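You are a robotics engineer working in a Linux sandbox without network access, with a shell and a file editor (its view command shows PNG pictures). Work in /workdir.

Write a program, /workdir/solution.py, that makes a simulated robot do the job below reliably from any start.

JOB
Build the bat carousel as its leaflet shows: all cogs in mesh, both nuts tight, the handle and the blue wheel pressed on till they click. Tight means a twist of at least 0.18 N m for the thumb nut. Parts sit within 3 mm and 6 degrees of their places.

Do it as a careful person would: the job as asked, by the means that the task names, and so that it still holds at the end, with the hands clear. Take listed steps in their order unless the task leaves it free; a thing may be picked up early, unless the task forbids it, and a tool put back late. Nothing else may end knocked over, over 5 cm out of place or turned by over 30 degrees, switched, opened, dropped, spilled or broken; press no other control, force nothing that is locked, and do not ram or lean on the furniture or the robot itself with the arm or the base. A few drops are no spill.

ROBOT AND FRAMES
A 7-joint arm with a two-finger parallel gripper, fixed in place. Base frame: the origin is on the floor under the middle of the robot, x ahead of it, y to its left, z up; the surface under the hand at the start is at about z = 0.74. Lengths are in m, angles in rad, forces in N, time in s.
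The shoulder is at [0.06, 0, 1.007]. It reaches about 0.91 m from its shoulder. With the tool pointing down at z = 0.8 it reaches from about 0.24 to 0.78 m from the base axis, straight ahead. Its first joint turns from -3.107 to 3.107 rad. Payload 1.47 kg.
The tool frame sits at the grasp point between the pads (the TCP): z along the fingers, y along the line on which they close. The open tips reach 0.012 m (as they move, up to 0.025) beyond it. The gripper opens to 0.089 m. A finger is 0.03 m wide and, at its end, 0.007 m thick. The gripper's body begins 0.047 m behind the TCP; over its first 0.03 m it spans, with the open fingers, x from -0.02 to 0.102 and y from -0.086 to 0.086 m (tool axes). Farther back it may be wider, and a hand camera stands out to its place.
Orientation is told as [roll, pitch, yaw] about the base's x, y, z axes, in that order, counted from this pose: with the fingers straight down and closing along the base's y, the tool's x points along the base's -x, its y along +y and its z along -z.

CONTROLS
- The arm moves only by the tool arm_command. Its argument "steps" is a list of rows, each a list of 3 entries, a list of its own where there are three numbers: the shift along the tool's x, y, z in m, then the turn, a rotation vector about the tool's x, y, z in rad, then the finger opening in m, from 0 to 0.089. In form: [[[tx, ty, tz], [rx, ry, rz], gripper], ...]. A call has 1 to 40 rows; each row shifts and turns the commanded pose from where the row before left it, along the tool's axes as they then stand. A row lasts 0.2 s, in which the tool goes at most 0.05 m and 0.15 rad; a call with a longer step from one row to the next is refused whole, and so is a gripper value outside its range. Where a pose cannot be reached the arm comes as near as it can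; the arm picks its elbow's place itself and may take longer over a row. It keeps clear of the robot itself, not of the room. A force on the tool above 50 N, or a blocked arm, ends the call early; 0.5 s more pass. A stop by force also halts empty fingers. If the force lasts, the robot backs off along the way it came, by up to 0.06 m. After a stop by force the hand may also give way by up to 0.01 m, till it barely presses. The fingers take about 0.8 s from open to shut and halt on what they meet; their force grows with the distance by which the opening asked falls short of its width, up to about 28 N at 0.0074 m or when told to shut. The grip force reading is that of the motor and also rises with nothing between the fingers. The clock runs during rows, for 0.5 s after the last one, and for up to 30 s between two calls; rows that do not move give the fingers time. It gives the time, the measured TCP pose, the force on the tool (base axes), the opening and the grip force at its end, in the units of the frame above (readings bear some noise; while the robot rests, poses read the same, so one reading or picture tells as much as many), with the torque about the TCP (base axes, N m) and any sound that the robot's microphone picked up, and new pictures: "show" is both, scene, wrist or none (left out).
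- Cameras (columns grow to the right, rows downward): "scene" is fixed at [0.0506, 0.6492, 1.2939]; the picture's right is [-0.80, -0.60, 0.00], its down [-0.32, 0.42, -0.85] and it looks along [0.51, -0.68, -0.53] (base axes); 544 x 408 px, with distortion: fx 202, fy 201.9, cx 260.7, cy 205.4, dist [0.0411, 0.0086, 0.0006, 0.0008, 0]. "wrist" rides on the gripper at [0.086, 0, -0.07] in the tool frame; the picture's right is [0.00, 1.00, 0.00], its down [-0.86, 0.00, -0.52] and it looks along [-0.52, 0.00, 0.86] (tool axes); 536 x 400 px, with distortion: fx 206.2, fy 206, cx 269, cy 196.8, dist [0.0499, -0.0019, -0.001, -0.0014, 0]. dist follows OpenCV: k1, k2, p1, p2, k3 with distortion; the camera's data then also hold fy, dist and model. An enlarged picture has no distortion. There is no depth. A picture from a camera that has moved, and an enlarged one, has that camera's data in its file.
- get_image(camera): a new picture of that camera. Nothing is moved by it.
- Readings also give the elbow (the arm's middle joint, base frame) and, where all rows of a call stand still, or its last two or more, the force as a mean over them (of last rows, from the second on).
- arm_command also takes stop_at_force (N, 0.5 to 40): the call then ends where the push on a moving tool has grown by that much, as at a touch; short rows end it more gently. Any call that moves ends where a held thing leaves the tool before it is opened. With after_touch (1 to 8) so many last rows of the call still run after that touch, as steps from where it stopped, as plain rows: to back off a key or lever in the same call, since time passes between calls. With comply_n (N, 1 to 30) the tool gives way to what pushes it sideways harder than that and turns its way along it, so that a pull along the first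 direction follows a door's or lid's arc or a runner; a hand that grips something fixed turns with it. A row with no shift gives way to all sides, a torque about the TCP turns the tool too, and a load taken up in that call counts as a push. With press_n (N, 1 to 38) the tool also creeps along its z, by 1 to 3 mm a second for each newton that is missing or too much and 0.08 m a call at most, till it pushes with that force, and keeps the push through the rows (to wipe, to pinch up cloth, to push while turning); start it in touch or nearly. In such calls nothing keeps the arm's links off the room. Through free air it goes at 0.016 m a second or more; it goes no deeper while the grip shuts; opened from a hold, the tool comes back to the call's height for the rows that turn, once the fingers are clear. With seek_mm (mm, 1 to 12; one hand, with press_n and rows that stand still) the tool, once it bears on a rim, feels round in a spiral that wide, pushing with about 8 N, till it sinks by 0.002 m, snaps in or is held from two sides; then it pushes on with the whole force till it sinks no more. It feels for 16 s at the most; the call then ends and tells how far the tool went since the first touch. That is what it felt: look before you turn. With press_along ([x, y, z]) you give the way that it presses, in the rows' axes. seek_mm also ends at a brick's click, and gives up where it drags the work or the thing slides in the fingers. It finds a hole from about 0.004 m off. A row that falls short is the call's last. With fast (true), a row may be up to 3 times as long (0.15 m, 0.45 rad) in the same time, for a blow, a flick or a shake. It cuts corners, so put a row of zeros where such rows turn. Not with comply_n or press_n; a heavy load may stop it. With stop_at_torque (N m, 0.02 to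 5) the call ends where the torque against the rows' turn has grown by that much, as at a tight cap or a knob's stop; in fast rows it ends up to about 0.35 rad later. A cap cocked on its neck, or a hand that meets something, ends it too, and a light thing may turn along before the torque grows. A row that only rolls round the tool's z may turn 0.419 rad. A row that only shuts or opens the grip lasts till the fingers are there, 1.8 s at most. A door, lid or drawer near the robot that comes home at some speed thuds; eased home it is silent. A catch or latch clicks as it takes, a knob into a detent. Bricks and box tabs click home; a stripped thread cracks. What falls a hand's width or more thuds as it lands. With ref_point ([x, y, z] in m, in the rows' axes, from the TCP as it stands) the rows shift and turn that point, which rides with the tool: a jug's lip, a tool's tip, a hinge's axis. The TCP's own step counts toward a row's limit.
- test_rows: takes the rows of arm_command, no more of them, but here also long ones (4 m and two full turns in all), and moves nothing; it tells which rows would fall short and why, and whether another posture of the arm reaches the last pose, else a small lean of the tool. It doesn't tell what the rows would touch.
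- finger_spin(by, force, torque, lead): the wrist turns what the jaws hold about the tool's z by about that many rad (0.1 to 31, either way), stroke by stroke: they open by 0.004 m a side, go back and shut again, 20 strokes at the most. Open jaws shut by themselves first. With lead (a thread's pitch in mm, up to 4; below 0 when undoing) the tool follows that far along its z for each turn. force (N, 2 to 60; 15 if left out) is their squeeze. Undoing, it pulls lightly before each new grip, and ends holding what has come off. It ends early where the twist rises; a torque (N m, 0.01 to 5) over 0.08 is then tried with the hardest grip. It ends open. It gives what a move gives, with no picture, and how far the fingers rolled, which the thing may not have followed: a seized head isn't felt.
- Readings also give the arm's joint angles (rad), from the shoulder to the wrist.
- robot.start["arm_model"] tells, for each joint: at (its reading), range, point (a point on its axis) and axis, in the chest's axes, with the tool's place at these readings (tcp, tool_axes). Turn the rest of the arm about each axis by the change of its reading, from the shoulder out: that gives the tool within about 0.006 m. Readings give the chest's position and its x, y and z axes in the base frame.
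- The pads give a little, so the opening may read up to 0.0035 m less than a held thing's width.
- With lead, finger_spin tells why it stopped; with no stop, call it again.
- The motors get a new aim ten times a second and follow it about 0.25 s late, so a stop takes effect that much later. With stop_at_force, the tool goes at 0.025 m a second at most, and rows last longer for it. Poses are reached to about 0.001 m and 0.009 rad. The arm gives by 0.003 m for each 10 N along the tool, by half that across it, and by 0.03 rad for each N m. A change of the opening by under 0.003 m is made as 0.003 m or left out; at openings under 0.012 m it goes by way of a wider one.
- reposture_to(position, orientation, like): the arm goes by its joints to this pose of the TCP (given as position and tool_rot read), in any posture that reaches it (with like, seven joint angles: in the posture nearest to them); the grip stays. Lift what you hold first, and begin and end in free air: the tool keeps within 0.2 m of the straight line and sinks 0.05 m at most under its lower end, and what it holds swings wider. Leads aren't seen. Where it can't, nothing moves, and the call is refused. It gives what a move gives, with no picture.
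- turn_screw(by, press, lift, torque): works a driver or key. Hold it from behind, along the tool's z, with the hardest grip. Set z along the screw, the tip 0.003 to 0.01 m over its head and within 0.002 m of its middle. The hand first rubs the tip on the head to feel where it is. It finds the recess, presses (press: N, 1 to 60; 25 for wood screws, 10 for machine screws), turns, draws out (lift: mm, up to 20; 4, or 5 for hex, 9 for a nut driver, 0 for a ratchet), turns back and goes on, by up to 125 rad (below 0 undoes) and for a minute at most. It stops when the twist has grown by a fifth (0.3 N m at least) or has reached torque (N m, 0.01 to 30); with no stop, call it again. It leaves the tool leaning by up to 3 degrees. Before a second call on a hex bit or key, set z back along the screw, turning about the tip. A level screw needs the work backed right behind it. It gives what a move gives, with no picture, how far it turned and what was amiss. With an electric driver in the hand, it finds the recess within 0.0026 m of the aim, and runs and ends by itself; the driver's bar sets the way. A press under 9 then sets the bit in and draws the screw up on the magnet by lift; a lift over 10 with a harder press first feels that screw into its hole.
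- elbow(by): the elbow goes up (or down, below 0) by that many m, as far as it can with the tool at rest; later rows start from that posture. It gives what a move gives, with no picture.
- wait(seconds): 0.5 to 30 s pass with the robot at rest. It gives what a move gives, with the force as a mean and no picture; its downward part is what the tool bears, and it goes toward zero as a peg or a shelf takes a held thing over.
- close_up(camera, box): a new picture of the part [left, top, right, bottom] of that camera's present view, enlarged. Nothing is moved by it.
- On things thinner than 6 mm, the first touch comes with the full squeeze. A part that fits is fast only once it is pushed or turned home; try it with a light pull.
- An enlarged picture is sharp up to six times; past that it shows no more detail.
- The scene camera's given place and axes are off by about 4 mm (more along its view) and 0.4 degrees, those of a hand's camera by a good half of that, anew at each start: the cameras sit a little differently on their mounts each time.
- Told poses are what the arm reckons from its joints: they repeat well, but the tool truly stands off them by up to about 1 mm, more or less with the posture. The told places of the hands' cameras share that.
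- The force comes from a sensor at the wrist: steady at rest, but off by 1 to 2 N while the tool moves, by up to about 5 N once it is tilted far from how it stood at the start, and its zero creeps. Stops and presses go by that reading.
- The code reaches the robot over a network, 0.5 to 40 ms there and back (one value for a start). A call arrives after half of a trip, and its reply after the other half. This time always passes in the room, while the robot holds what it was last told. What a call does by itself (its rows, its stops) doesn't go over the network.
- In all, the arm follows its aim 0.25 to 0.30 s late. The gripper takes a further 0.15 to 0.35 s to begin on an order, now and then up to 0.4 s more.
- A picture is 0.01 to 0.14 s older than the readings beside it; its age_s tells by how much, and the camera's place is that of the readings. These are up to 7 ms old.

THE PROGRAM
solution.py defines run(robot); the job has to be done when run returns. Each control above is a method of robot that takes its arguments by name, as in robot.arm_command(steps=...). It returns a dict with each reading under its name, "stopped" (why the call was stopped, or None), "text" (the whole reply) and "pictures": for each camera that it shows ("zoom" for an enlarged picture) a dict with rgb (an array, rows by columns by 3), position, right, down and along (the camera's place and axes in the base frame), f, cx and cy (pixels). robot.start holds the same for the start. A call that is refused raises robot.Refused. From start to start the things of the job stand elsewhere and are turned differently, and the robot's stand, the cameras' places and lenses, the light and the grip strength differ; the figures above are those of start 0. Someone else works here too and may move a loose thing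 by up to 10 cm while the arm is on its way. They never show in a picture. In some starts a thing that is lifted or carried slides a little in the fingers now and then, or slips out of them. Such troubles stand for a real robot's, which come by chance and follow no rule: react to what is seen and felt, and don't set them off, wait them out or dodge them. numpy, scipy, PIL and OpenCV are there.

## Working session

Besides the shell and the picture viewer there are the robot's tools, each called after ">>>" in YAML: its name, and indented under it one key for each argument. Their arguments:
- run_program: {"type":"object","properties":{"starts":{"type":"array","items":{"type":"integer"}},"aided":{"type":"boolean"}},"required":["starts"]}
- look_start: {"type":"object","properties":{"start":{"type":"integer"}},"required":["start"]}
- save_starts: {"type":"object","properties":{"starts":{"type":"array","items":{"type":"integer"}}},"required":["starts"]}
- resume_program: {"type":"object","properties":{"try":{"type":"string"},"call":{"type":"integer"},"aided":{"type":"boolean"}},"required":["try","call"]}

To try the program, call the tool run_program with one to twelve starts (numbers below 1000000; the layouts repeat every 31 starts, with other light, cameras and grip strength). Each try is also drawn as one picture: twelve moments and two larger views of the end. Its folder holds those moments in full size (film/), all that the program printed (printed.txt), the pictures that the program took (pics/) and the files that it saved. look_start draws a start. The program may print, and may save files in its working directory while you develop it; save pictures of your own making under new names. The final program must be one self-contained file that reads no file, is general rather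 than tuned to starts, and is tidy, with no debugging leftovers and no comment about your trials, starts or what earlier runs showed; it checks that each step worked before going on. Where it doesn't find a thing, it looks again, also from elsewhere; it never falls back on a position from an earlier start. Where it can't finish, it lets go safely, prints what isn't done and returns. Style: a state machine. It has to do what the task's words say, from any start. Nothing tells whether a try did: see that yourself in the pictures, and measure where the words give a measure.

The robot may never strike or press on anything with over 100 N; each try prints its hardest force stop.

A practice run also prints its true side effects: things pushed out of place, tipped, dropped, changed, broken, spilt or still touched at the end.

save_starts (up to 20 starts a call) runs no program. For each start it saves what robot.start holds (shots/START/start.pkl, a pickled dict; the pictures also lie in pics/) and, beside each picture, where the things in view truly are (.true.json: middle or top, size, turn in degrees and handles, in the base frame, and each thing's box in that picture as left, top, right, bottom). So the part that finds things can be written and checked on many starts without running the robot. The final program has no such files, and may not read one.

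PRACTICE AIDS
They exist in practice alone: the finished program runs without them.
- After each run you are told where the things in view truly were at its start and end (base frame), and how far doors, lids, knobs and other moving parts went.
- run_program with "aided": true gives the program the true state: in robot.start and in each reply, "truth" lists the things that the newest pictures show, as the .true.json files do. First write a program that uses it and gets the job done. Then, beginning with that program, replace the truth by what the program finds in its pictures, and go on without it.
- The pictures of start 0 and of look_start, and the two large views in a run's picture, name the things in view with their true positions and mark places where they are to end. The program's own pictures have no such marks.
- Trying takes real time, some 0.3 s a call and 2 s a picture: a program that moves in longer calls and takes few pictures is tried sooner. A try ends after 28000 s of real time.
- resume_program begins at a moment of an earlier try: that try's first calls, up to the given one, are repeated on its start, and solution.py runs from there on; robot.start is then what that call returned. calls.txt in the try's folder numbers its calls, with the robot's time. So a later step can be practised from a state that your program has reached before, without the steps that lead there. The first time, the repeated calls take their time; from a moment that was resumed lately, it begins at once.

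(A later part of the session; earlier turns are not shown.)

View /tmp/a222.png

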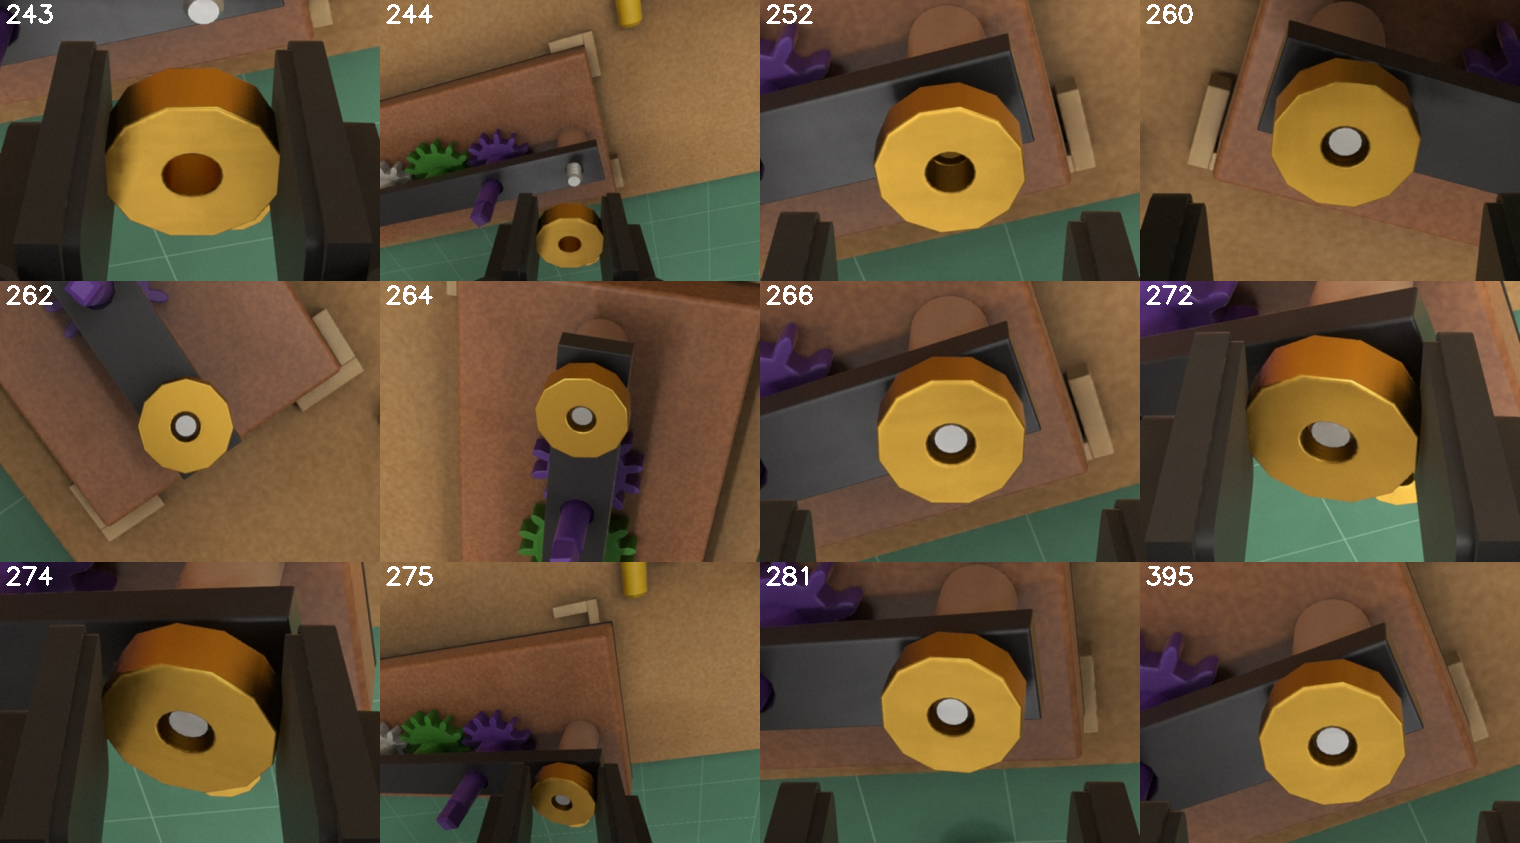

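```bash
cd /workdir && cat src/50_scout.py src/40_eye.py
```

```text
class Scout:
    """Moves the hand about to find the plinth and the parts."""

    def __init__(self, arm):
        self.arm, self.eye = arm, Eye(arm)
        self.world = self.planner = self.board = None
        self.seats = []                 # those of the part that is being looked for again

    def travel(self, goal, opening=WIDE_OPEN, held=None, load=None):
        """Go to a pose in free air; with nothing held, the fingers take the opening on the way."""
        arm = self.arm
        if arm.is_cramped and not held:
            self.unfold()
        widest = arm.gap if held else max(opening, arm.gap)
        if not arm.glide(self.planner.way(goal, widest, held, load), None if held else opening):
            raise Trouble(arm.reply["stopped"] or "the arm fell short of its way")
        if abs(arm.joints[2]) > 0.6:
            arm.call("elbow", by=0.1)

    def unfold(self):
        """Lean the hand outward, high above the table, and go from there by the joints into the usual posture."""
        arm = self.arm
        bearing = arm.kinematics.bearing(arm.aim.p)
        station, outward = self.station(bearing, 0.48, 1.1, 1), turn(Z * bearing) @ unit(X - Z)
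        arm.glide(arm.line(arm.aim.shifted(Z * 0.08), 0.02))
        arm.glide(arm.between(arm.aim, Pose(station.p, swing(arm.aim.axis, outward) @ arm.aim.R)))
        arm.reposture(station)

    def station(self, bearing, reach, height, side):
        """A pose from which the camera looks down and to the side."""
        place = self.arm.kinematics.shoulder[:2] + reach * np.array([math.cos(bearing), math.sin(bearing)])
        return Pose(np.r_[place, height], tool_axes(bearing + side * math.pi / 2))

    def sweep(self, side, reach=0.52):
        """Pictures of the whole table from high above."""
        stations = [self.station(b * DEG + (1 - side) * 0.08, reach, 1.05, side) for b in range(-55, 66, 20)]
        if math.dist(self.arm.aim.p, stations[0].p) > math.dist(self.arm.aim.p, stations[-1].p):
            stations.reverse()
        if self.world is None:
            self.arm.reposture(stations[len(stations) // 2])
        else:
            self.travel(stations[0])
        views = []
        for station in stations:
            self.arm.glide(self.arm.between(self.arm.aim, station), WIDE_OPEN)
            views += self.eye.strip()
        return Survey(views)

    def find_site(self, survey):
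        """Find the plinth, and from it the camera's error on its mount and the rest of the fixed things."""
        for guess in survey.plinth_guesses(0.74 - TABLE_TOP * MM):
            starts = [guess.shifted(np.array([x, y, 0]) * MM) for x in (-5, 5) for y in (-5, 5)]
            site = best_fit(survey.views, PLINTH, starts, (8, 5, 3, 2), (20, 20, 1, 0.1, 0.1, 5))
            if match(survey.views, PLINTH, site)[0] > 0.15 and self.calibrate(site, survey):
                break
        else:
            return False
        for view in survey.views:
            view.camera = view.told @ self.eye.lens
        self.board = survey.board_tint(site)
        self.world.leaflet = survey.leaflet(self.world.site)
        self.world.clutter = survey.clutter(self.world, self.board)
        return True

    def calibrate(self, site, survey):
        """Look at the plinth from all sides."""
        views = [view for view in survey.views if len(view.edges(PLINTH, site)[0]) > 50]
        stances = (90, X * 17), (90, -Y * 28), (180, -Y * 28), (180, Y * 17), (270, Y * 23), (270, -X * 17)
        for heading, lean in stances:
            R = tool_axes(heading * DEG, lean * DEG)
            self.arm.glide(self.arm.between(self.arm.aim, Pose(site.p + Z * 0.04 - R @ (0.02, 0, 0.115), R)))
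            views += [self.eye.look(site((x, 0, 0.015)), 0.055) for x in (-0.07, 0.07)]
        site, lens = calibrate(views, PLINTH, site, self.eye.lens)
        if match(views, PLINTH, site)[0] < 0.3:
            self.arm.glide(self.arm.between(self.arm.aim, self.station(0, 0.5, 1.05, 1)))
            return False
        self.eye.lens, self.world = lens, World(Pose(site.p, turn(Z * site.heading)))
        self.planner = Planner(self.arm, self.world)
        return True

    def vantage(self, point, ray, distance):
        """An easy pose from which the camera sees a point along a ray, clear of the fingers."""
        sight = CAMERA_MOUNT.R @ turn(X * 9 * DEG) @ Z
        axes = turn(ray * ROUND[:, None] * DEG) @ swing(sight, ray)
        places = point - ray * distance - axes @ CAMERA_MOUNT.p
        poses = [Pose(*pose) for pose in zip(places, axes)]
        costs = self.planner.awkwardness(places, axes) + [0.25 * turned(self.arm.aim, pose) for pose in poses]
        cloud, hand = self.world.cloud(), Hand.at(WIDE_OPEN)
        for k in np.argsort(costs):
            if self.world.is_free(poses[k], hand, cloud, 20 * MM) and self.planner.reaches([poses[k]]):
                return poses[k]
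        return None

    def go_and_see(self, point, slant, ahead=0):
        """Bring the camera over a spot, aslant by so many degrees to the side and ahead."""
        bearing = self.arm.kinematics.bearing(point)
        outward = np.clip((math.dist(point[:2], self.arm.kinematics.shoulder[:2]) - 0.55) * 1.6, -0.15, 0.45)
        for more, distance in itertools.product(ahead * DEG + np.array([0, 0.2, 0.4, -0.2]), (0.25, 0.3, 0.35)):
            ray = turn(Z * bearing) @ unit(np.array([math.tan(outward + more), math.tan(slant * DEG), -1]))
            pose = self.vantage(point, ray, distance)
            if pose:
                return self.travel(pose)
        raise Trouble("no place to look from")

    def look_from(self, point, radius, slant, ahead=0):
        self.go_and_see(point, slant, ahead)
        return self.eye.look(point, radius, self.world.screens())

    def likeliest(self, views, point, kinds):
        """The parts of these kinds, each in some pose, that best explain what the views show at a spot."""
        floor = max(self.world.floor(point), self.world.level(BOARD_TOP))
        levels = (max(self.world.level(TABLE_TOP), point[2] - 0.045), max(floor, point[2] - 5 * MM))
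        found = []
        for kind in kinds:
            starts = search(views, SKETCHES[kind], attitudes(kind), point, levels)
            starts += [home for home in self.homes(kind) if math.dist(home.p[:2], point[:2]) < 0.025]
            found += [Thing(kind, fit(views, MESHES[kind], start)) for start in starts]
        found = sorted(filter(self.world.can_rest, found), key=lambda t: -evidence(views, t.mesh, t.pose))[:3]
        for thing in found:
            thing.pose = squared(views, thing.kind, levelled(views, thing.mesh, thing.pose))
        return found

    def identify(self, point, kinds, side):
        """Look closely at a spot, and note the part of one of these kinds that lies there. Tells whether one does."""
        radius = max(MESHES[kind].radius for kind in kinds) + 25 * MM
        views = [self.look_from(point, radius, slant * side) for slant in (-8, 34)]
        found = self.likeliest(views, point, kinds)
        if found and 0.4 < match(views, found[0].mesh, found[0].pose)[0] < 0.56:
            views.append(self.look_from(point, radius, -5 * side, 27))
            found = self.likeliest(views, point, kinds)
        for thing in found:
            if self.is_shown(thing, views, 0.48, 1, 90):
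                heights = self.world.heights(thing)
                thing.pose.p[2] -= heights[heights > -2.5 * MM].min(initial=0)
                self.world.things.append(thing)
                return True
        return False

    def examine(self, point, kinds, side):
        """Identify a part that lies at a spot on the floor, or else on top of what stands there."""
        if self.identify(point, kinds, side):
            return
        cloud = self.world.cloud()
        top = cloud[np.linalg.norm((cloud - point)[:, :2], axis=1) < 0.03, 2].max(initial=0)
        if top > point[2]:
            self.identify(np.r_[point[:2], top], kinds, side)

    def has_colour(self, thing, views):
        """Whether any of the views shows a thing's colour where it should be."""
        points = thing.cloud[::3]
        for view in views:
            mask = cv2.dilate(tinted(tints(view.rgb) - self.board, LOOKS[thing.kind][0]), np.ones((3, 3)))
            if np.sum(sample(view, mask, points)[1] > 0) > 0.08 * len(points):
                return True
        return False

    def is_shown(self, thing, views, least=0.42, sure=0.55, shortest=25):
        """Whether the views bear out a thing's edges and, unless that is beyond doubt, its colour."""
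        share, length = match(views, thing.mesh, thing.pose)
        return share > least and length > shortest and (share > sure or self.has_colour(thing, views))

    def refit(self, thing, starts, slack):
        """Look at a part from where the hand is, and correct its pose. Tells whether it is there."""
        view = self.eye.look(starts[0](thing.mesh.middle), thing.mesh.radius + 7 * MM, self.world.screens(thing))
        seen = Thing(thing.kind, best_fit([view], thing.mesh, starts, (2, 1, 0.5), slack))
        if not self.is_shown(seen, [view]):
            return False
        thing.pose = seen.pose
        return True

    def homes(self, kind):
        """The poses in which the board's holders, or the carousel, may carry a part of a kind."""
        spots = {"bat": [(x, y, BOARD_TOP) for x, y in BAT_HOLDERS], "bridge": [(0, 125, BOARD_TOP + 10)]}
        return [self.world.site @ Pose(np.array(spot) * MM) for spot in spots.get(kind, ())] + self.seats

    def missing(self, kind):
        return KIT.count(kind) - sum(thing.kind == kind for thing in self.world.things)

    def take_stock(self, survey, side, kinds, most_looks=7, at_home=False):
        """Look closely at what the survey shows of the parts that are missing."""
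        for kind in kinds:
            tried = []
            while self.missing(kind) and len(tried) < most_looks:
                points = [home(MESHES[kind].middle) for home in self.homes(kind) if at_home]
                points = [point for point in points if not self.world.is_taken(point)]
                points += survey.sightings(kind, self.world, self.board)
                points = [point for point in points if all(math.dist(point, other) > 0.015 for other in tried)]
                if not points:
                    break
                tried.append(points[0])
                self.examine(points[0], [k for k in LOOKS if LOOKS[k][0] is LOOKS[kind][0] and self.missing(k)], side)

    def glance(self, point, side):
        """Pictures of a spot's surroundings from high above."""
        reach = np.clip(math.dist(point[:2], self.arm.kinematics.shoulder[:2]), 0.45, 0.6)
        self.travel(self.station(self.arm.kinematics.bearing(point) - side * 0.02, reach, 1.05, side))
        return Survey(self.eye.strip())

    def find_again(self, kind, near, seats):
        """Look for a part that isn't where it was: round about that spot, then all over the table."""
        wanted, self.seats = self.missing(kind), seats
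        if near is not None and self.world.is_taken(near) and self.identify(near, [kind], 1):
            return
        if near is not None:
            self.take_stock(self.glance(near, 1), 1, [kind], 2)
            if self.missing(kind) == wanted:
                self.examine(np.r_[near[:2], self.world.floor(near) + LOOKS[kind][2] * MM], [kind], 1)
        for side, reach in ((-1, 0.52), (1, 0.6)):
            if self.missing(kind) == wanted:
                self.take_stock(self.sweep(side, reach), side, [kind])
        if self.missing(kind) == wanted:
            raise Trouble(f"the {kind} isn't found")


# ---------------------------------------------------------------- finding things

# Each part's colours, as ranges of the log ratios red/green and green/blue and of log brightness,
# all less those of the board; the area in mm² that it shows from above; its middle's height in mm.
GREY = [(-0.36, -0.15, -0.55, -0.21, -0.5, 9)]
YELLOW = [(-0.4, 0.2, 0.27, 9, -1.2, 9), (-0.4, -0.16, -0.06, 9, 0, 9)]
BLACK = [(-0.5, 0.3, -0.6, 0.4, -9, -0.7)]
SHEEN = [(-0.4, -0.12, -0.6, -0.2, -9, 0.2)]    # of a black face that catches the light
LOOKS = {
    "bridge": (BLACK + SHEEN, 5500, 12),
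    "wheel": ([(-9, -0.2, -9, -0.6, -2, 9)], 2700, 30),
    "bat": (BLACK + SHEEN, 450, 12),
    "orange cog": ([(0.24, 9, 0, 9, -2, 9)], 1900, 10),
    "purple cog": ([(-0.15, 9, -9, -0.6, -2, 9)], 1200, 12),
    "green cog": ([(-9, -0.5, -0.02, 9, -2, 9)], 1400, 8),
    "handle": (YELLOW, 700, 9),
    "nut": (YELLOW, 620, 10),
    "white cog": (GREY, 750, 10),
    "spacer": (GREY, 260, 20),
}


def tints(rgb):
    r, g, b = np.moveaxis(np.log(cv2.GaussianBlur(rgb.astype(np.float32), (0, 0), 0.8) + 8), 2, 0)
    return np.dstack([r - g, g - b, g])


def tinted(picture, ranges):
    """The mask of a picture of tints that lies in any of the ranges."""
    masks = [cv2.inRange(picture, bounds[::2], bounds[1::2]) for bounds in np.array(ranges, float)]
    return np.maximum.reduce(masks)


def sample(view, picture, points):
    """Which points a view shows, and the picture's values there."""
    pixels = np.round(view.project(points)).astype(int)
    shown = np.all((pixels >= 0) & (pixels < view.size), -1)
    return shown, picture[pixels[shown, 1], pixels[shown, 0]]


def evidence(views, mesh, pose):
    share, length = match(views, mesh, pose)
    return (share - 0.25) * length


def best_fit(views, mesh, starts, *settings):
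    """Fit from several first guesses, and keep the pose that explains most edges."""
    return max((fit(views, mesh, start, *settings) for start in starts), key=lambda p: evidence(views, mesh, p))


def round_about(pose):
    """A pose, and others a little to all sides of it, as first guesses."""
    return [pose.shifted(np.array([x, y, 0]) * MM) for x in (0, -3, 3) for y in (0, -3, 3)]


def levelled(views, mesh, pose):
    """The same pose set level, if it is nearly so and the views allow it."""
    up = pose.R[:, np.abs(pose.R[2]).argmax()]
    R = swing(up * np.sign(up[2]), Z) @ pose.R
    if np.linalg.norm(turn_of(R @ pose.R.T)) > 14 * DEG:
        return pose
    level = fit(views, mesh, Pose(pose(mesh.middle) - R @ mesh.middle, R), (2, 1, 0.5), (5, 5, 5, 0.02, 0.02, 10))
    return level if evidence(views, mesh, level) > 0.88 * evidence(views, mesh, pose) else pose


def squared(views, kind, pose):
    """The same pose, turned about its axis or slid along the bar till holes or a square top match too."""
    if kind == "bridge":
        return best_fit(views, MESHES[kind], [pose @ Pose(X * x * MM) for x in range(-36, 37, 4)], (2, 1, 0.5))
    if kind == "wheel":
        starts = [pose.spun(a * DEG) for a in np.arange(-60, 60, 7.5)]
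        return best_fit(views, MESHES[kind], starts, (2, 1, 0.5), (0.1, 0.1, 0.05, 0.1, 0.1, 5), pose.R)
    if kind not in SHAFTS.values():
        return pose
    poses = [pose.spun(wrap(k * PERIODS[kind], 90) * DEG) for k in range(TEETH[kind] // 4)]
    tops = [fit(views, SQUARE, start, (1, 0.5), (0.5, 0.5, 0.5, 0.1, 0.1, 0.1)) for start in poses]
    scores = [match(views, SQUARE, top)[0] for top in tops]
    note("   square", np.array(scores))
    return poses[np.argmax(scores)]


@functools.cache
def attitudes(kind):
    """The ways that a part may lie."""
    if kind == "bridge":                # flat or on edge
        return [turn(Z * a * DEG) @ turn(X * roll * DEG) for a in np.arange(0, 180, 1.5) for roll in (0, 90)]
    spin, step = (20, 20) if PERIODS[kind] > 40 else (14, 15)
    spins = np.linspace(0, PERIODS[kind], round(PERIODS[kind] / spin) if kind != "nut" else 1, endpoint=False)
    found = []
    for tilt in np.linspace(0, 180, 2 * round(90 / step) + 1):
        count = max(1, round(360 * math.sin(tilt * DEG) / step))
        for way in np.arange(count) * 2 * math.pi / count if tilt <= 90 or kind not in EITHER_WAY_UP else ():
            lean = turn(np.array([math.cos(way), math.sin(way), 0]) * tilt * DEG)
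            found += [lean @ turn(Z * a * DEG) for a in spins]
    return found


class Survey:
    """Pictures of a stretch of the table from above."""

    def __init__(self, views):
        self.views = views
        self.tints = [tints(view.rgb) for view in views]

    def plinth_guesses(self, level):
        """Poses of the reddish patches of about the plinth's size, the likeliest first."""
        cell = 2.5 * MM
        x, y = np.meshgrid(np.arange(0.2, 0.95, cell), np.arange(-0.6, 0.7, cell), indexing="ij")
        grid = np.stack([x, y, np.full(x.shape, level)], -1)
        total, count = np.zeros(grid.shape), np.zeros(x.shape)
        for view, picture in zip(self.views, self.tints):
            shown, values = sample(view, picture, grid)
            total[shown] += values
            count[shown] += 1
        colour = total / np.maximum(count, 1)[..., None]
        redness = colour[..., 0] - 0.85 * colour[..., 1]
        wood = np.median(redness[(count > 0) & (colour[..., 0] > 0)])
        mask = ((count > 0) & (redness > wood + 0.09)).astype(np.uint8)
        mask = cv2.morphologyEx(mask, cv2.MORPH_CLOSE, np.ones((5, 5)))
        mask = cv2.morphologyEx(mask, cv2.MORPH_OPEN, np.ones((13, 13)))
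        guesses = []
        for contour in cv2.findContours(mask, cv2.RETR_EXTERNAL, cv2.CHAIN_APPROX_SIMPLE)[0]:
            corners = cv2.boxPoints(cv2.minAreaRect(contour))[:, ::-1] * cell + grid[0, 0, :2]
            short, long = sorted(np.diff(corners[:3], axis=0), key=np.linalg.norm)
            misfit = abs(np.linalg.norm(long) - 0.25) + abs(np.linalg.norm(short) - 0.1)
            heading = math.atan2(long[1], long[0]) + (math.pi if long[1] > 0 else 0)
            guesses.append((misfit, Pose(np.r_[corners.mean(0), level], turn(Z * heading))))
        return [pose for misfit, pose in sorted(guesses, key=lambda item: item[0]) if misfit < 0.08]

    def board_tint(self, site):
        x, y = np.meshgrid(np.arange(-320, 320, 10), np.arange(-70, 220, 10))
        points = site(np.stack([x, y, np.full(x.shape, BOARD_TOP)], -1) * MM)
        values = [sample(view, picture, points)[1] for view, picture in zip(self.views, self.tints)]
        return np.median(np.concatenate(values), 0)

    def leaflet(self, site):
        starts = [site @ Pose(np.array([x, y, TABLE_TOP]) * MM, turn(X * LEAFLET_LEAN))
                  for x in (-40, -15, 15, 40) for y in (245, 260, 275, 290)]
        views = [view for view in self.views if len(view.edges(LEAFLET, starts[5])[0]) > 20]
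        return best_fit(views, LEAFLET, starts, (12, 8, 5, 3, 2), (40, 40, 0.1, 0.05, 0.05, 4))

    def clutter(self, world, board):
        """Points on large pale things, such as a cloth, beside the board."""
        points = []
        for view, picture in zip(self.views, self.tints):
            mask = cv2.morphologyEx(tinted(picture - board, GREY), cv2.MORPH_CLOSE, np.ones((15, 15)))
            mask = cv2.morphologyEx(mask, cv2.MORPH_OPEN, np.ones((55, 55)))
            points.append(view.on_level(np.argwhere(mask[::8, ::8])[:, ::-1] * 8, world.level(TABLE_TOP + 25)))
        x, y, _ = world.site.local(np.concatenate(points)).T
        cells = np.unique(np.round(np.c_[x, y][(np.abs(x) > 0.335) & (np.abs(x) < 0.55) & (y < 0.2)] * 100), axis=0)
        return world.site(np.concatenate([np.c_[cells * 10, np.full(len(cells), TABLE_TOP + height)]
                                          for height in (15, 35, 55)]) * MM)

    def sightings(self, kind, world, board):
        """Where patches of a part's colour and size lie on their own, the likeliest first."""
        ranges, area, height = LOOKS[kind]
        level, spots = world.level(BOARD_TOP - 3 + height), []
        known = [thing.pose(thing.mesh.corners) for thing in world.things if LOOKS[thing.kind][0][0] == ranges[0]]
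        for view, picture in zip(self.views, self.tints):
            mask = cv2.morphologyEx(tinted(picture - board, ranges), cv2.MORPH_CLOSE, np.ones((5, 5)))
            for corners in known:
                outline = cv2.convexHull(view.project(corners).clip(-1e4, 1e4).astype(np.int32))
                cv2.polylines(cv2.fillConvexPoly(mask, outline, 0), [outline], True, 0, 9)
            mask = cv2.morphologyEx(mask, cv2.MORPH_OPEN, np.ones((3, 3)))
            _, _, stats, centres = cv2.connectedComponentsWithStats(mask)
            for (x, y, w, h, pixels), centre in zip(stats[1:], centres[1:]):
                point, ray = view.on_level(centre, level), unit(view.rays(centre))
                seen = pixels * (view.pixel_size(point) / MM) ** 2 * (ray @ view.camera.axis)
                around = np.count_nonzero(mask[max(0, y - 20):y + h + 20, max(0, x - 20):x + w + 20])
                cut = min(x, y) == 0 or x + w == view.size[0] or y + h == view.size[1]
                score = min(seen / area, area / seen) * pixels / around * (0.6 if cut else 1)
                if score > 0.06 and not world.is_scenery(view.camera.p, point):
                    spots.append((score, point))
        found = []
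        while spots:
            middle = max(spots, key=lambda spot: spot[0])[1]
            group = [spot for spot in spots if math.dist(spot[1], middle) < 0.022]
            spots = [spot for spot in spots if math.dist(spot[1], middle) >= 0.022]
            scores = np.array([score for score, _ in group])
            found.append((scores.max() + 0.1 * scores.sum(), scores @ [point for _, point in group] / scores.sum()))
        found.sort(key=lambda item: -item[0] * (0.2 if world.is_taken(item[1]) else 1))
        return [point for _, point in found]


class Eye:
    """Takes enlarged pictures with the hand camera."""

    def __init__(self, arm):
        picture = arm.robot.start["pictures"]["wrist"]
        self.arm, self.lens = arm, Pose()
        self.f, self.centre = picture["f"], np.array([picture["cx"], picture["cy"]])
        self.size, self.bulge = np.array(picture["rgb"].shape[1::-1]), picture["dist"][0]

    def frame(self, box, screens=()):
        picture = self.arm.robot.close_up(camera="wrist", box=[int(side) for side in box])["pictures"]["zoom"]
        view = View(picture, self.lens, screens)
        view.screens.append((Hand.at(self.arm.gap).screen, view.tool))
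        self.arm.stands_at(view.tool)
        return view

    def look(self, point, radius, screens=()):
        """A picture of all that lies within a radius of a point."""
        q = (self.arm.pose @ CAMERA_MOUNT @ self.lens).local(point)
        depth = max(q[2], 0.03)
        spot = q[:2] / depth
        middle = spot * (1 + self.bulge * spot @ spot) * self.f + self.centre
        half = np.clip(radius * self.f / depth * math.sqrt(1 + spot @ spot), 34, self.size[1] / 2 - 2)
        half = half * self.size / self.size[1]
        middle = np.clip(middle, half, self.size - half)
        return self.frame(np.r_[middle - half, middle + half], screens)

    def strip(self):
        """Two pictures that together show what lies ahead of the fingers."""
        width, height = self.size
        return [self.frame((left * width, 0.01 * height, (left + 0.5) * width, 0.51 * height))
                for left in (0.055, 0.445)]
```

```bash
cd /workdir && cat src/30_vision.py src/25_world.py; cat st.py dev_log.py dev_run.py
```

```text
# ---------------------------------------------------------------- seeing

class View:
    """An enlarged picture of the hand camera, with the camera's corrected place."""

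    def __init__(self, picture, lens, screens=()):
        axes = np.c_[picture["right"], picture["down"], picture["along"]]
        self.told = Pose(picture["position"], turn(turn_of(axes)))
        self.camera = self.told @ lens
        self.tool = self.told @ CAMERA_MOUNT.inverse()
        self.f, self.centre = picture["f"], np.array([picture["cx"], picture["cy"]])
        self.rgb = np.asarray(picture["rgb"], np.uint8)
        self.size = np.array(self.rgb.shape[1::-1])
        self.screens = list(screens)    # (mesh, pose) of things that may stand in the way
        self.slopes = self.slope_tensor(self.rgb, 1.1)

    @staticmethod
    def slope_tensor(rgb, blur):
        """Products of the gradients of brightness and of two colour differences, in units of their grain."""
        r, g, b = np.moveaxis(np.log(cv2.GaussianBlur(rgb.astype(np.float32), (0, 0), blur) + 25), 2, 0)
        tensor = np.zeros(r.shape + (3,), np.float32)
        for channel, floor in (((r + g + b) / 3, 0.004), (r - g, 0.002), ((r + g) / 2 - b, 0.003)):
            gy, gx = np.gradient(channel)
            grain = max(floor, 1.5 * np.median(np.hypot(gx, gy)))
            tensor += np.dstack([gx * gx, gx * gy, gy * gy]) / grain ** 2
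        return tensor

    def project(self, points):
        q = self.camera.local(points)
        return q[..., :2] / np.maximum(q[..., 2:], 1e-3) * self.f + self.centre

    def rays(self, pixels):
        q = (np.asarray(pixels, float) - self.centre) / self.f
        return np.concatenate([q, np.ones(q.shape[:-1] + (1,))], -1) @ self.camera.R.T

    def on_level(self, pixels, z):
        rays = self.rays(pixels)
        return self.camera.p + rays * (z - self.camera.p[2]) / np.minimum(rays[..., 2:], -1e-3)

    def pixel_size(self, point):
        return max(self.camera.local(point)[2], 0.03) / self.f

    def edges(self, mesh, pose, most=None, screened=True):
        """A thing's edge points in sight: places, pixels, normals in the picture, weights, outline flags."""
        index, outline = mesh.edges(pose.local(self.camera.p), most)
        points = pose(mesh.points[index])
        pixels = self.project(points)
        keep = np.all((pixels > 4) & (pixels < self.size - 5), 1)
        for screen, place in self.screens if screened else ():
            keep[keep] = ~screen.hides(place.local(points[keep]), place.local(self.camera.p))
        index, outline, points, pixels = index[keep], outline[keep], points[keep], pixels[keep]
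        along = self.project(points + mesh.tangents[index] @ pose.R.T * 0.1 * MM) - pixels
        seen = np.linalg.norm(along, axis=1) * self.pixel_size(pose(mesh.middle)) / (0.1 * MM)
        weights = mesh.lengths[index] / MM * np.minimum(seen, 1) * np.where(outline, 1, 0.5)
        return points, pixels, unit(along)[:, ::-1] * [1, -1], weights, outline

    def peaks(self, pixels, normals, reach):
        """The three likeliest edges across each model edge: offsets in pixels and strengths from 0 to 1."""
        steps = np.arange(-reach - 1, reach + 2, dtype=np.float32)
        spots = (pixels[:, None] + steps[:, None] * normals[:, None]).astype(np.float32)
        xx, xy, yy = np.moveaxis(cv2.remap(self.slopes, spots[..., 0], spots[..., 1], cv2.INTER_LINEAR), 2, 0)
        across = edge_strength(xx, xy, yy, normals[:, :1], normals[:, 1:])
        before, here, after = across[:, :-2], across[:, 1:-1], across[:, 2:]
        strength = np.where((here > before) & (here >= after), saturate(here), 0)
        offset = steps[1:-1] + 0.5 * (before - after) / np.minimum(before - 2 * here + after, -1e-3)
        best = np.argsort(-strength * np.exp(-(steps[1:-1] / (1.2 * reach)) ** 2), 1)[:, :3]
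        return np.take_along_axis(offset, best, 1), np.take_along_axis(strength, best, 1)


def edge_strength(xx, xy, yy, nx, ny):
    across = xx * nx * nx + 2 * xy * nx * ny + yy * ny * ny
    return np.sqrt(np.maximum(across - 3 * (xx + yy - across), 0))


def saturate(strength):
    excess = np.maximum(strength - 1.2, 0)
    return excess / (excess + 1.5)


def measure_edges(view, mesh, pose, reach):
    """For each edge point: how it moves with a shift and a turn of the thing, and the edges found near it."""
    points, pixels, normals, weights, _ = view.edges(mesh, pose)
    if len(points) == 0:
        return np.zeros((0, 3)), np.zeros((0, 3)), np.zeros((0, 3)), np.zeros((0, 3)), np.zeros(0), np.zeros(0)
    q = view.camera.local(points)
    size = q[:, 2] / view.f
    offsets, strengths = view.peaks(pixels, normals, max(3, math.ceil(reach / np.median(size))))
    ways = np.c_[normals, -np.sum(normals * q[:, :2], 1) / q[:, 2]] @ view.camera.R.T
    return points, ways, offsets * size[:, None], strengths, weights, size


def solve_edges(jacobian, offsets, strengths, weights, size, reach, stiffness, pull):
    """The step that best brings the model's edges onto those found, held back by a prior."""
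    step = np.zeros(jacobian.shape[1])
    for spread in np.geomspace(0.6, 0.25, 5) * reach:
        spread = np.maximum(spread, 0.8 * size)[:, None]
        likely = strengths * np.exp(-0.5 * ((offsets - (jacobian @ step)[:, None]) / spread) ** 2)
        total = likely.sum(1)
        target = (likely * offsets).sum(1) / (total + 1e-12)
        trust = weights * total / (total + 0.15) / (9 * spread[:, 0] ** 2)
        weighted = jacobian.T * trust
        step = np.linalg.solve(weighted @ jacobian + stiffness, weighted @ target + stiffness @ pull)
    return step


def fit(views, mesh, pose, reaches=(3, 1.5, 0.8, 0.5), slack=(10, 10, 10, 30, 30, 30), axes=np.eye(3)):
    """Refine a thing's pose on the edges in the views.

    reaches: how far to look for edges in each round, in mm. slack: how far the pose may be off,
    in mm along and degrees about the given axes.
    """
    prior, frame = pose, np.kron(np.eye(2), axes)
    stiffness = frame @ np.diag((np.array(slack) * np.repeat([MM, DEG], 3)) ** -2.0) @ frame.T
    for reach in reaches:
        middle = pose(mesh.middle)
        points, ways, *found = map(np.concatenate, zip(*(measure_edges(v, mesh, pose, reach * MM) for v in views)))
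        pull = np.r_[prior(mesh.middle) - middle, turn_of(prior.R @ pose.R.T)]
        step = solve_edges(np.c_[ways, np.cross(points - middle, ways)], *found, reach * MM, stiffness, pull)
        R = turn(step[3:]) @ pose.R
        pose = Pose(middle + step[:3] - R @ mesh.middle, R)
    return pose


def match(views, mesh, pose):
    """The share of a thing's edges that the views bear out, and their length in mm."""
    _, _, offsets, strengths, weights, size = map(
        np.concatenate, zip(*(measure_edges(view, mesh, pose, 0.5 * MM) for view in views)))
    spread = np.maximum(0.3 * MM, 1.2 * size)[:, None]
    found = (strengths * np.exp(-0.5 * (offsets / spread) ** 2)).max(1, initial=0)
    return found @ weights / (weights.sum() + 1e-9), weights.sum()


def calibrate(views, mesh, pose, lens):
    """Fit the pose of a thing seen from many sides together with the camera's error on its mount."""
    stiffness = np.diag(np.repeat([20 * MM, 10 * DEG, 4 * MM, 0.5 * DEG], 3) ** -2.0)
    for reach in (6, 5, 4, 3, 2, 1.5, 1, 0.6, 0.4):
        blocks = []
        for view in views:
            view.camera = camera = view.told @ lens
            points, ways, *found = measure_edges(view, mesh, pose, reach * MM)
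            own = np.c_[ways, np.cross(points - pose.p, ways)]
            mount = np.c_[ways @ camera.R, np.cross(points - camera.p, ways) @ camera.R]
            blocks.append([np.c_[own, -mount]] + found)
        pull = np.r_[np.zeros(6), -lens.p, -turn_of(lens.R)]
        step = solve_edges(*map(np.concatenate, zip(*blocks)), reach * MM, stiffness, pull)
        pose = Pose(pose.p + step[:3], turn(step[3:6]) @ pose.R)
        lens = lens @ Pose(step[6:9], turn(step[9:]))
    for view in views:
        view.camera = view.told @ lens
    return pose, lens


class EdgeMaps:
    """A view's edges on a coarse grid, by direction, for trying a thing in many places at once."""

    def __init__(self, view, point, cell, reach):
        self.view, self.span = view, math.ceil(reach / cell)
        self.scale = min(1.0, view.pixel_size(point) / cell)
        small = cv2.resize(view.rgb, None, fx=self.scale, fy=self.scale, interpolation=cv2.INTER_AREA)
        xx, xy, yy = np.moveaxis(View.slope_tensor(small, 0.7), 2, 0)
        known = np.zeros((8,) + xx.shape, np.uint8)     # edges of things that are accounted for
        for mesh, pose in view.screens[:-1]:
            way, y, x, _ = self.marks(mesh, pose, True)
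            for side in (-1, 0, 1):
                known[(way + side) % 8, y, x] = 1
        maps = []
        for a, taken in zip(np.arange(8) * math.pi / 8, known):
            found = saturate(edge_strength(xx, xy, yy, math.cos(a), math.sin(a)) / 2)
            found = np.where(cv2.dilate(taken, np.ones((3, 3))), np.minimum(found, 0.25), found)
            found = cv2.GaussianBlur(cv2.dilate(found, np.ones((2, 2))), (0, 0), 0.8)
            maps.append(np.pad(found - 0.25, self.span + 1))
        self.windows = np.lib.stride_tricks.sliding_window_view(np.array(maps), (2 * self.span + 1,) * 2, (1, 2))

    def cells(self, point, places):
        """Where in a score table the thing lands when it is moved from point to each place."""
        shift = np.round((self.view.project(places) - self.view.project(point)) * self.scale).astype(int)
        x, y = np.clip(shift + self.span, 0, 2 * self.span).T
        return y * (2 * self.span + 1) + x

    def marks(self, mesh, pose, screened):
        """A thing's edge points on the grid: their directions, rows, columns and weights."""
        _, pixels, normals, weights, _ = self.view.edges(mesh, pose, screened=screened)
        x, y = np.minimum(np.round(pixels * self.scale), np.floor(self.view.size * self.scale) - 1).astype(int).T
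        return np.round(np.arctan2(normals[:, 1], normals[:, 0]) * 8 / math.pi).astype(int) % 8, y, x, weights

    def scores(self, mesh, pose):
        way, y, x, weights = self.marks(mesh, pose, False)
        return weights.astype(np.float32) @ self.windows[way, y + 1, x + 1].reshape(len(x), -1) if len(x) else 0


def search(views, mesh, attitudes, point, levels, reach=22 * MM, cell=0.9 * MM, keep=6):
    """The likeliest poses of a thing whose middle is near point and whose foot is between two levels."""
    maps = [EdgeMaps(view, point, cell, 1.5 * reach) for view in views]
    steps = np.arange(-reach, reach + 1e-6, 1.3 * cell)
    heights = np.arange(levels[0], levels[1] + mesh.radius, 1.3 * cell)
    x, y, z = np.meshgrid(point[0] + steps, point[1] + steps, heights, indexing="ij")
    places = np.stack([x, y, z], -1)
    cells = [m.cells(point, places.reshape(-1, 3)).reshape(x.shape) for m in maps]
    found = []
    for R in attitudes:
        foot = heights + ((mesh.corners - mesh.middle) @ R[2]).min()
        layers = np.flatnonzero((foot > levels[0] - cell) & (foot < levels[1] + cell))
        pose = Pose(point - R @ mesh.middle, R)
        tables = [(m.scores(mesh, pose), c[:, :, layers]) for m, c in zip(maps, cells)]
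        total = sum(table[c] if np.ndim(table) else 0.0 * c for table, c in tables)
        i, j, k = np.unravel_index(total.argmax(), total.shape)
        found.append((total[i, j, k], Pose(places[i, j, layers[k]] - R @ mesh.middle, R)))
    best = []
    for _, pose in sorted(found, key=lambda item: -item[0]):
        if len(best) < keep and all(np.linalg.norm(turn_of(pose.R @ other.R.T)) > 8 * DEG for other in best):
            best.append(pose)
    return best


# ---------------------------------------------------------------- keeping clear of things

FLOOR_MARGIN = 0.4 * MM                 # of fingers that are let down gently


def boxes(rows):
    """Low and high corners, in m, of boxes given as (x0, x1, y0, y1, z0, z1) in mm."""
    return np.array(rows, float).reshape(-1, 3, 2).transpose(0, 2, 1) * MM


def clearance(points, corners):
    """The least distance from the points to the boxes."""
    if len(points) == 0:
        return 1.0
    outside = np.maximum(np.maximum(corners[:, :1] - points, points - corners[:, 1:]), 0)
    return math.sqrt(np.einsum("ijk,ijk->ij", outside, outside).min())


class Hand:
    """The fingers, the gripper, its camera and the wrist as boxes in the tool frame."""

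    def __init__(self, opening):
        g, t = opening / 2 / MM, tip_reach(opening) / MM
        finger = [(-15.2, 15.2, g, g + 6.5, t - 38, t), (-8, 8, g + 3, g + 13.5, t - 45, t - 8),
                  (-14, 14, g + 2, g + 17, t - 60, t - 39), (-8, 8, g + 2, g + 30, t - 70, t - 48),
                  (-8, 8, g + 2, g + 48, t - 85, t - 55)]
        fingers = finger + [(x0, x1, -y1, -y0, z0, z1) for x0, x1, y0, y1, z0, z1 in finger]
        body = [(-22, 32, -52, 52, -130, -44), (-62, -22, -18, 18, -130, -78), (32, 74, -20, 20, -115, -80),
                (72, 110, -22, 22, -105, -60), (-50, 50, -50, 50, -300, -100)]
        self.boxes = boxes(fingers + body)
        self.corners = np.concatenate([list(itertools.product(*box.T)) for box in self.boxes])
        self.hull = self.corners[ConvexHull(self.corners).vertices]
        self.tips = self.corners[self.corners[:, 2] == self.corners[:, 2].max()]
        self.screen = Mesh([block(*box) for box in fingers + body[:1]], 50.0)
        self.points = np.concatenate([Mesh([block(*box) for box in group], spacing).points
                                      for group, spacing in ((fingers, 12.0), (body, 40.0))] + [self.corners])

    def free_run(self, tool, way, points):
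        """How far the hand can go from a pose, in a direction, before it touches any of the points."""
        crossings = (self.boxes[:, :, None] - tool.local(points)) / (1e-9 - way @ tool.R)
        enter, leave = crossings.min(1).max(-1), crossings.max(1).min(-1)
        return enter[np.maximum(enter, 0) < leave].min(initial=1)

    @staticmethod
    @functools.cache
    def of_size(millimetres):
        return Hand(millimetres * MM)

    @staticmethod
    def at(opening):
        return Hand.of_size(round(min(opening, WIDE_OPEN) / MM))


class World:
    """The board, what stands on it and round it."""

    SLABS = boxes([(-2000, 2000, -2000, 2000, -200, TABLE_TOP), (-332, 332, -77, 227, -200, BOARD_TOP),
                   (-124.2, 124.2, -49.5, 49.5, -200, 0)])
    SHEET = boxes([(-214, 214, -2, 305, -150, 2)])
    POSTS = np.concatenate([PLINTH.surface(3 * MM), FIXTURES.surface(3 * MM)])
    POSTS = POSTS[np.abs(POSTS[:, 2]) > 0.5 * MM]

    def __init__(self, site):
        self.site = site
        self.leaflet = site @ Pose((0, 0.245, TABLE_TOP * MM), turn(X * LEAFLET_LEAN))
        self.clutter = np.zeros((0, 3))
        self.things = []

    def level(self, height):
        return self.site.p[2] + height * MM

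    def floor(self, points):
        """The height of the table, the board or the plinth at points."""
        p = self.site.local(points)[..., None, :2]
        under = np.all((p > self.SLABS[:, 0, :2]) & (p < self.SLABS[:, 1, :2]), -1)
        return self.site.p[2] + np.where(under, self.SLABS[:, 1, 2], TABLE_TOP * MM).max(-1)

    def cloud(self, without=None):
        """Points on all that stands in the way."""
        clouds = [thing.cloud for thing in self.things if thing is not without]
        return np.concatenate(clouds + [self.site(self.POSTS), self.clutter])

    def screens(self, without=None):
        """What may hide a thing from the camera."""
        return [(thing.mesh, thing.pose) for thing in self.things if thing is not without] \
            + [(PLINTH, self.site), (FIXTURES, self.site)]

    def is_scenery(self, eye, point):
        """Whether what is seen at a point is the leaflet or clutter, or lies off the table's working area."""
        x, y, _ = self.site.local(point)
        behind = self.leaflet.local([point + unit(point - eye) * 0.03])
        return (abs(x) > 0.6 or not -0.29 < y < 0.42 or LEAFLET.hides(behind, self.leaflet.local(eye))[0]
                or np.linalg.norm(self.clutter - point, axis=1).min(initial=1) < 0.014)

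    def is_taken(self, point):
        """Whether a point lies on a known thing or a post."""
        clouds = [thing.cloud for thing in self.things] + [self.site(self.POSTS[self.POSTS[:, 2] > 0])]
        return np.linalg.norm((np.concatenate(clouds) - point)[:, :2], axis=1).min() < 5 * MM

    def can_rest(self, thing):
        """Whether a thing could lie like that: borne by something, and not sunk into it."""
        height = self.heights(thing)
        borne = height.min() < 3 * MM or cKDTree(self.cloud()).query(thing.cloud)[0].min() < 3 * MM
        apart = all(math.dist(thing.middle, other.middle) > 8 * MM for other in self.things)
        return borne and apart and np.mean(height < -3 * MM) < 0.06

    def heights(self, thing):
        """How high a thing's points lie above the floor."""
        cloud = thing.cloud
        return cloud[:, 2] - self.floor(cloud)

    def is_free(self, tool, hand, cloud, margin, load=None):
        """Whether the hand, and a box of load in it, keep the margin to everything."""
        corners, points = hand.boxes, hand.points
        if load is not None:
            corners = np.concatenate([corners, load[None]])
            points = np.concatenate([points, list(itertools.product(*load.T))])
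        points = tool(points)
        low = points[points[:, 2] < self.site.p[2] + margin]
        if clearance(self.site.local(low), self.SLABS) < (FLOOR_MARGIN if margin < 10 * MM else margin):
            return False
        if clearance(self.leaflet.local(points), self.SHEET) < margin + 3 * MM:
            return False
        near = tool.local(cloud[cloud[:, 2] > points[:, 2].min() - margin])
        near = near[np.all((near > corners[:, 0].min(0) - margin) & (near < corners[:, 1].max(0) + margin), 1)]
        return clearance(near, corners) >= margin
from vt import *
class Fake:
    def __init__(s, start): s.start = start
def note(*a): print(*a)
def fmt(p): return f'[{p.p[0]/MM:.1f} {p.p[1]/MM:.1f} {p.p[2]/MM:.1f}] tilt {p.tilt/DEG:.1f} head {p.heading/DEG:.1f}'
def state(path):
    d = pickle.load(open(path, 'rb')); b = Builder(Fake(d['start'])); b.arm.aim = Pose(*d['aim'])
    W = b.world = b.scout.world = World(Pose(*d['site'])); W.leaflet = Pose(*d['leaf']); W.clutter = d['clutter']
    for k, p, f in d['things']: W.things.append(Thing(k, Pose(*p))); W.things[-1].fitted = f
    b.planner = b.scout.planner = Planner(b.arm, W); b.carousel = Carousel(W); b.handler = Handler(b.scout); b.carousel.parts = [W.things[i] for i in d['parts']]
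    return b


# ---- dev only
import pickle, time as _time
MAX_CALLS = 1300
class Logged:
    def __init__(s, robot):
        s._r = robot; s.start = robot.start; s.Refused = robot.Refused; s.f = open('log.txt', 'w'); s.n = s.count = 0; s.last = robot.start
    def note(s, *a):
        print(*a, file=s.f, flush=True)
    def __getattr__(s, name):
        def call(**k):
            s.n += 1; s.count += 1
            if s.count > MAX_CALLS: raise SystemExit('dev call cap')
            brief = {a: (len(v) if a == 'steps' else np.round(v, 4).tolist() if isinstance(v, (list, float)) else v) for a, v in k.items()}
            if 'steps' in k: brief['sum'] = (np.sum([r[0] for r in k['steps']], 0) * 1000).round(1).tolist(); brief['g'] = round(k['steps'][-1][2] * 1000, 1)
            try: r = getattr(s._r, name)(**k)
            except s.Refused as e:
                s.n -= 1; s.note('   REFUSED', name, brief, e); raise
            s.last = r
            if name in ('close_up', 'get_image'): return r
            known = ('time_s', 'position', 'tool_rot', 'force:', 'wrist_torque', 'finger_gap', 'grip_force', 'joint angles', 'elbow:', 'chest')
            extra = ' | '.join(l for l in r['text'].split('\n') if not l.startswith(known + ('joints allow', 'mean force', 'truth')) and l.strip())
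            s.note(f'   #{s.n}', name.replace('arm_command', 'arm'), str(brief).replace("'", ''), '->', r.get('position'), 'F', r.get('force'), 'gap', r.get('finger_gap'), 'j', np.round(r.get('joint angles', [0] * 7), 1)[[2, 5, 6]], extra)
            return r
        return call

import os
VIEWS = []; LOG = [None]
def note(*a):
    LOG[0].note(*[np.round(x, 2) if isinstance(x, (float, np.ndarray, np.floating)) else x for x in a])
def flush_views(keep=2):
    while len(VIEWS) > keep:
        v = VIEWS.pop(0)
        if not v.drawn and v.n > 0 and False: continue
        im = v.rgb[:, :, ::-1].copy()
        for m, p in v.drawn.values():
            for u in v.edges(m, p)[1]: cv2.circle(im, tuple(int(a) for a in u * 16), 10, (255, 255, 0), -1, cv2.LINE_AA, 4)
        cv2.putText(im, str(v.n), (4, 18), 0, 0.6, (255, 255, 255), 2)
        cv2.imwrite(f'ov_{v.n:04d}.jpg', im)
_frame = Eye.frame
def frame(self, *a, **k):
    flush_views(14); v = _frame(self, *a, **k); v.drawn = {}; v.n = LOG[0].n; VIEWS.append(v); return v
Eye.frame = frame
def _record(f):
    def g(views, mesh, *a, **k):
        p = f(views, mesh, *a, **k)
        for v in views:
            if hasattr(v, 'drawn'): v.drawn[id(mesh)] = (mesh, p)
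        return p
    return g
fit = _record(fit); best_fit = _record(best_fit)
def fmt(p):
    return f'[{p.p[0]/MM:.1f} {p.p[1]/MM:.1f} {p.p[2]/MM:.1f}] tilt {p.tilt/DEG:.1f} head {p.heading/DEG:.1f}'
NAMES = {'spacer': 'spacer pillar', 'bridge': 'bridge bar', 'bat': 'flying bat', 'nut': 'thumb nut', 'handle': 'winding handle', 'wheel': 'bat wheel'}
def true_off(thing):
    T = [t for t in LOG[0].last.get('truth') or [] if t['name'] == NAMES.get(thing.kind, thing.kind)]
    if not T: return ''
    t = min(T, key=lambda t: math.dist(t['centre'], thing.middle))
    return f"true {np.round((t['centre'] - thing.middle) / MM).astype(int).tolist()} tilt {t.get('tilt')} yaw {wrap(t.get('yaw', 0) - thing.pose.heading / DEG, 360):.0f}"
_shown = Scout.is_shown
def is_shown(self, thing, views, *a, **k):
    ok = _shown(self, thing, views, *a, **k)
    note('  shown' if ok else '  NOT shown', thing.kind, fmt(self.world.site.inverse() @ thing.pose), '%.2f/%.0f' % match(views, thing.mesh, thing.pose), 'pic', views[-1].n, true_off(thing))
    return ok
Scout.is_shown = is_shown

STOP_AT = ()
import traceback
def dump(b, tag):
    W = b.world
    if W is None: return
    P = lambda p: None if p is None else (p.p, p.R)
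    pickle.dump(dict(site=P(W.site), leaf=P(W.leaflet), clutter=W.clutter, things=[(t.kind, P(t.pose), t in b.carousel.parts) for t in W.things],
        parts=[W.things.index(t) for t in b.carousel.parts], lens=P(b.scout.eye.lens), board=b.scout.board, aim=P(b.arm.aim), error=P(b.arm.error), opening=b.arm.opening,
        start={k: (v if k != 'pictures' else {'wrist': {a: (c if a != 'rgb' else np.zeros((400, 536, 0))) for a, c in v['wrist'].items()}}) for k, v in b.start.items() if k != 'truth'}), open(f'state_{tag}.pkl', 'wb'))
def restore(robot, blob):
    import base64
    d = pickle.loads(base64.b64decode(blob)); now = robot.start; robot.start = d['start']; robot.n = d.get('n', 0)
    b = Builder(robot); b.start = d['start']; b.arm.reply = now; b.arm.aim = Pose(*d['aim']); b.arm.error = Pose(*d['error']); b.arm.opening = d['opening']
    W = b.world = b.scout.world = World(Pose(*d['site'])); W.leaflet = Pose(*d['leaf']); W.clutter = d['clutter']
    for k, p, f in d['things']: W.things.append(Thing(k, Pose(*p))); W.things[-1].fitted = f
    b.planner = b.scout.planner = Planner(b.arm, W); b.carousel = Carousel(W); b.carousel.parts = [W.things[i] for i in d['parts']]
    b.handler = Handler(b.scout); b.scout.eye.lens = Pose(*d['lens']); b.scout.board = d['board']
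    return b
def _trace(name):
    f = getattr(Builder, name)
    def g(self):
        if name == 'choose': dump(self, f'{LOG[0].n:04d}')
        t0 = _time.process_time()
        if name not in ('choose', 'tick_off'): note(f'== {name} {self.thing.kind if self.thing else ""} (after call {LOG[0].n})')
        try: r = f(self)
        except Trouble as e:
            note('TROUBLE', e)
            if str(e) == 'stop': EXPERIMENT(self); raise SystemExit('stop')
            raise
        if name == 'choose' and r is State.PICK:
            p = self.plan; a, c = self.thing.pose @ p.hold, p.place @ p.hold
            note(f'== choose (call {LOG[0].n}) {self.thing.kind} direct={self.direct} w{p.width/MM:.0f} open{p.opening/MM:.0f} cost {p.cost:.2f} lean {180-a.tilt/DEG:.0f}->{180-c.tilt/DEG:.0f} tip', p.hold([0, 0, tip_reach(p.width)]) / MM, f'cpu {_time.process_time()-t0:.1f}')
        return r
    setattr(Builder, name, g)
for _s in State:
    if hasattr(Builder, _s.value): _trace(_s.value)
RESUME = None
def truth(b, *names):
    r = b.arm.robot.get_image(camera="wrist")
    for t in r.get("truth", []):
        if any(n in t["name"] for n in names) and math.dist(t["centre"][:2], b.arm.pose.p[:2]) < 0.09: note("   truth", t["name"], np.round(b.world.site.local(t["centre"]) / MM, 1), "yaw", t.get("yaw"), "tilt", t.get("tilt"))
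def where(b): note("  at", fmt(b.world.site.inverse() @ b.arm.pose @ b.handler.grip), "torque", b.arm.reply["wrist_torque"])
def EXPERIMENT(b): pass
def run(robot):
    robot = LOG[0] = Logged(robot); t0 = _time.process_time(); b = None
    try:
        if RESUME: b = restore(robot, RESUME); b.run(State.CHOOSE)
        else: b = Builder(robot); b.start = robot.start; b.run()
    except (Exception, SystemExit):
        note(traceback.format_exc()); print(traceback.format_exc()[-400:])
    finally:
        flush_views(0); print('parts', len(b.carousel.parts) if b and b.carousel else 0, 'cpu', round(_time.process_time() - t0))
```

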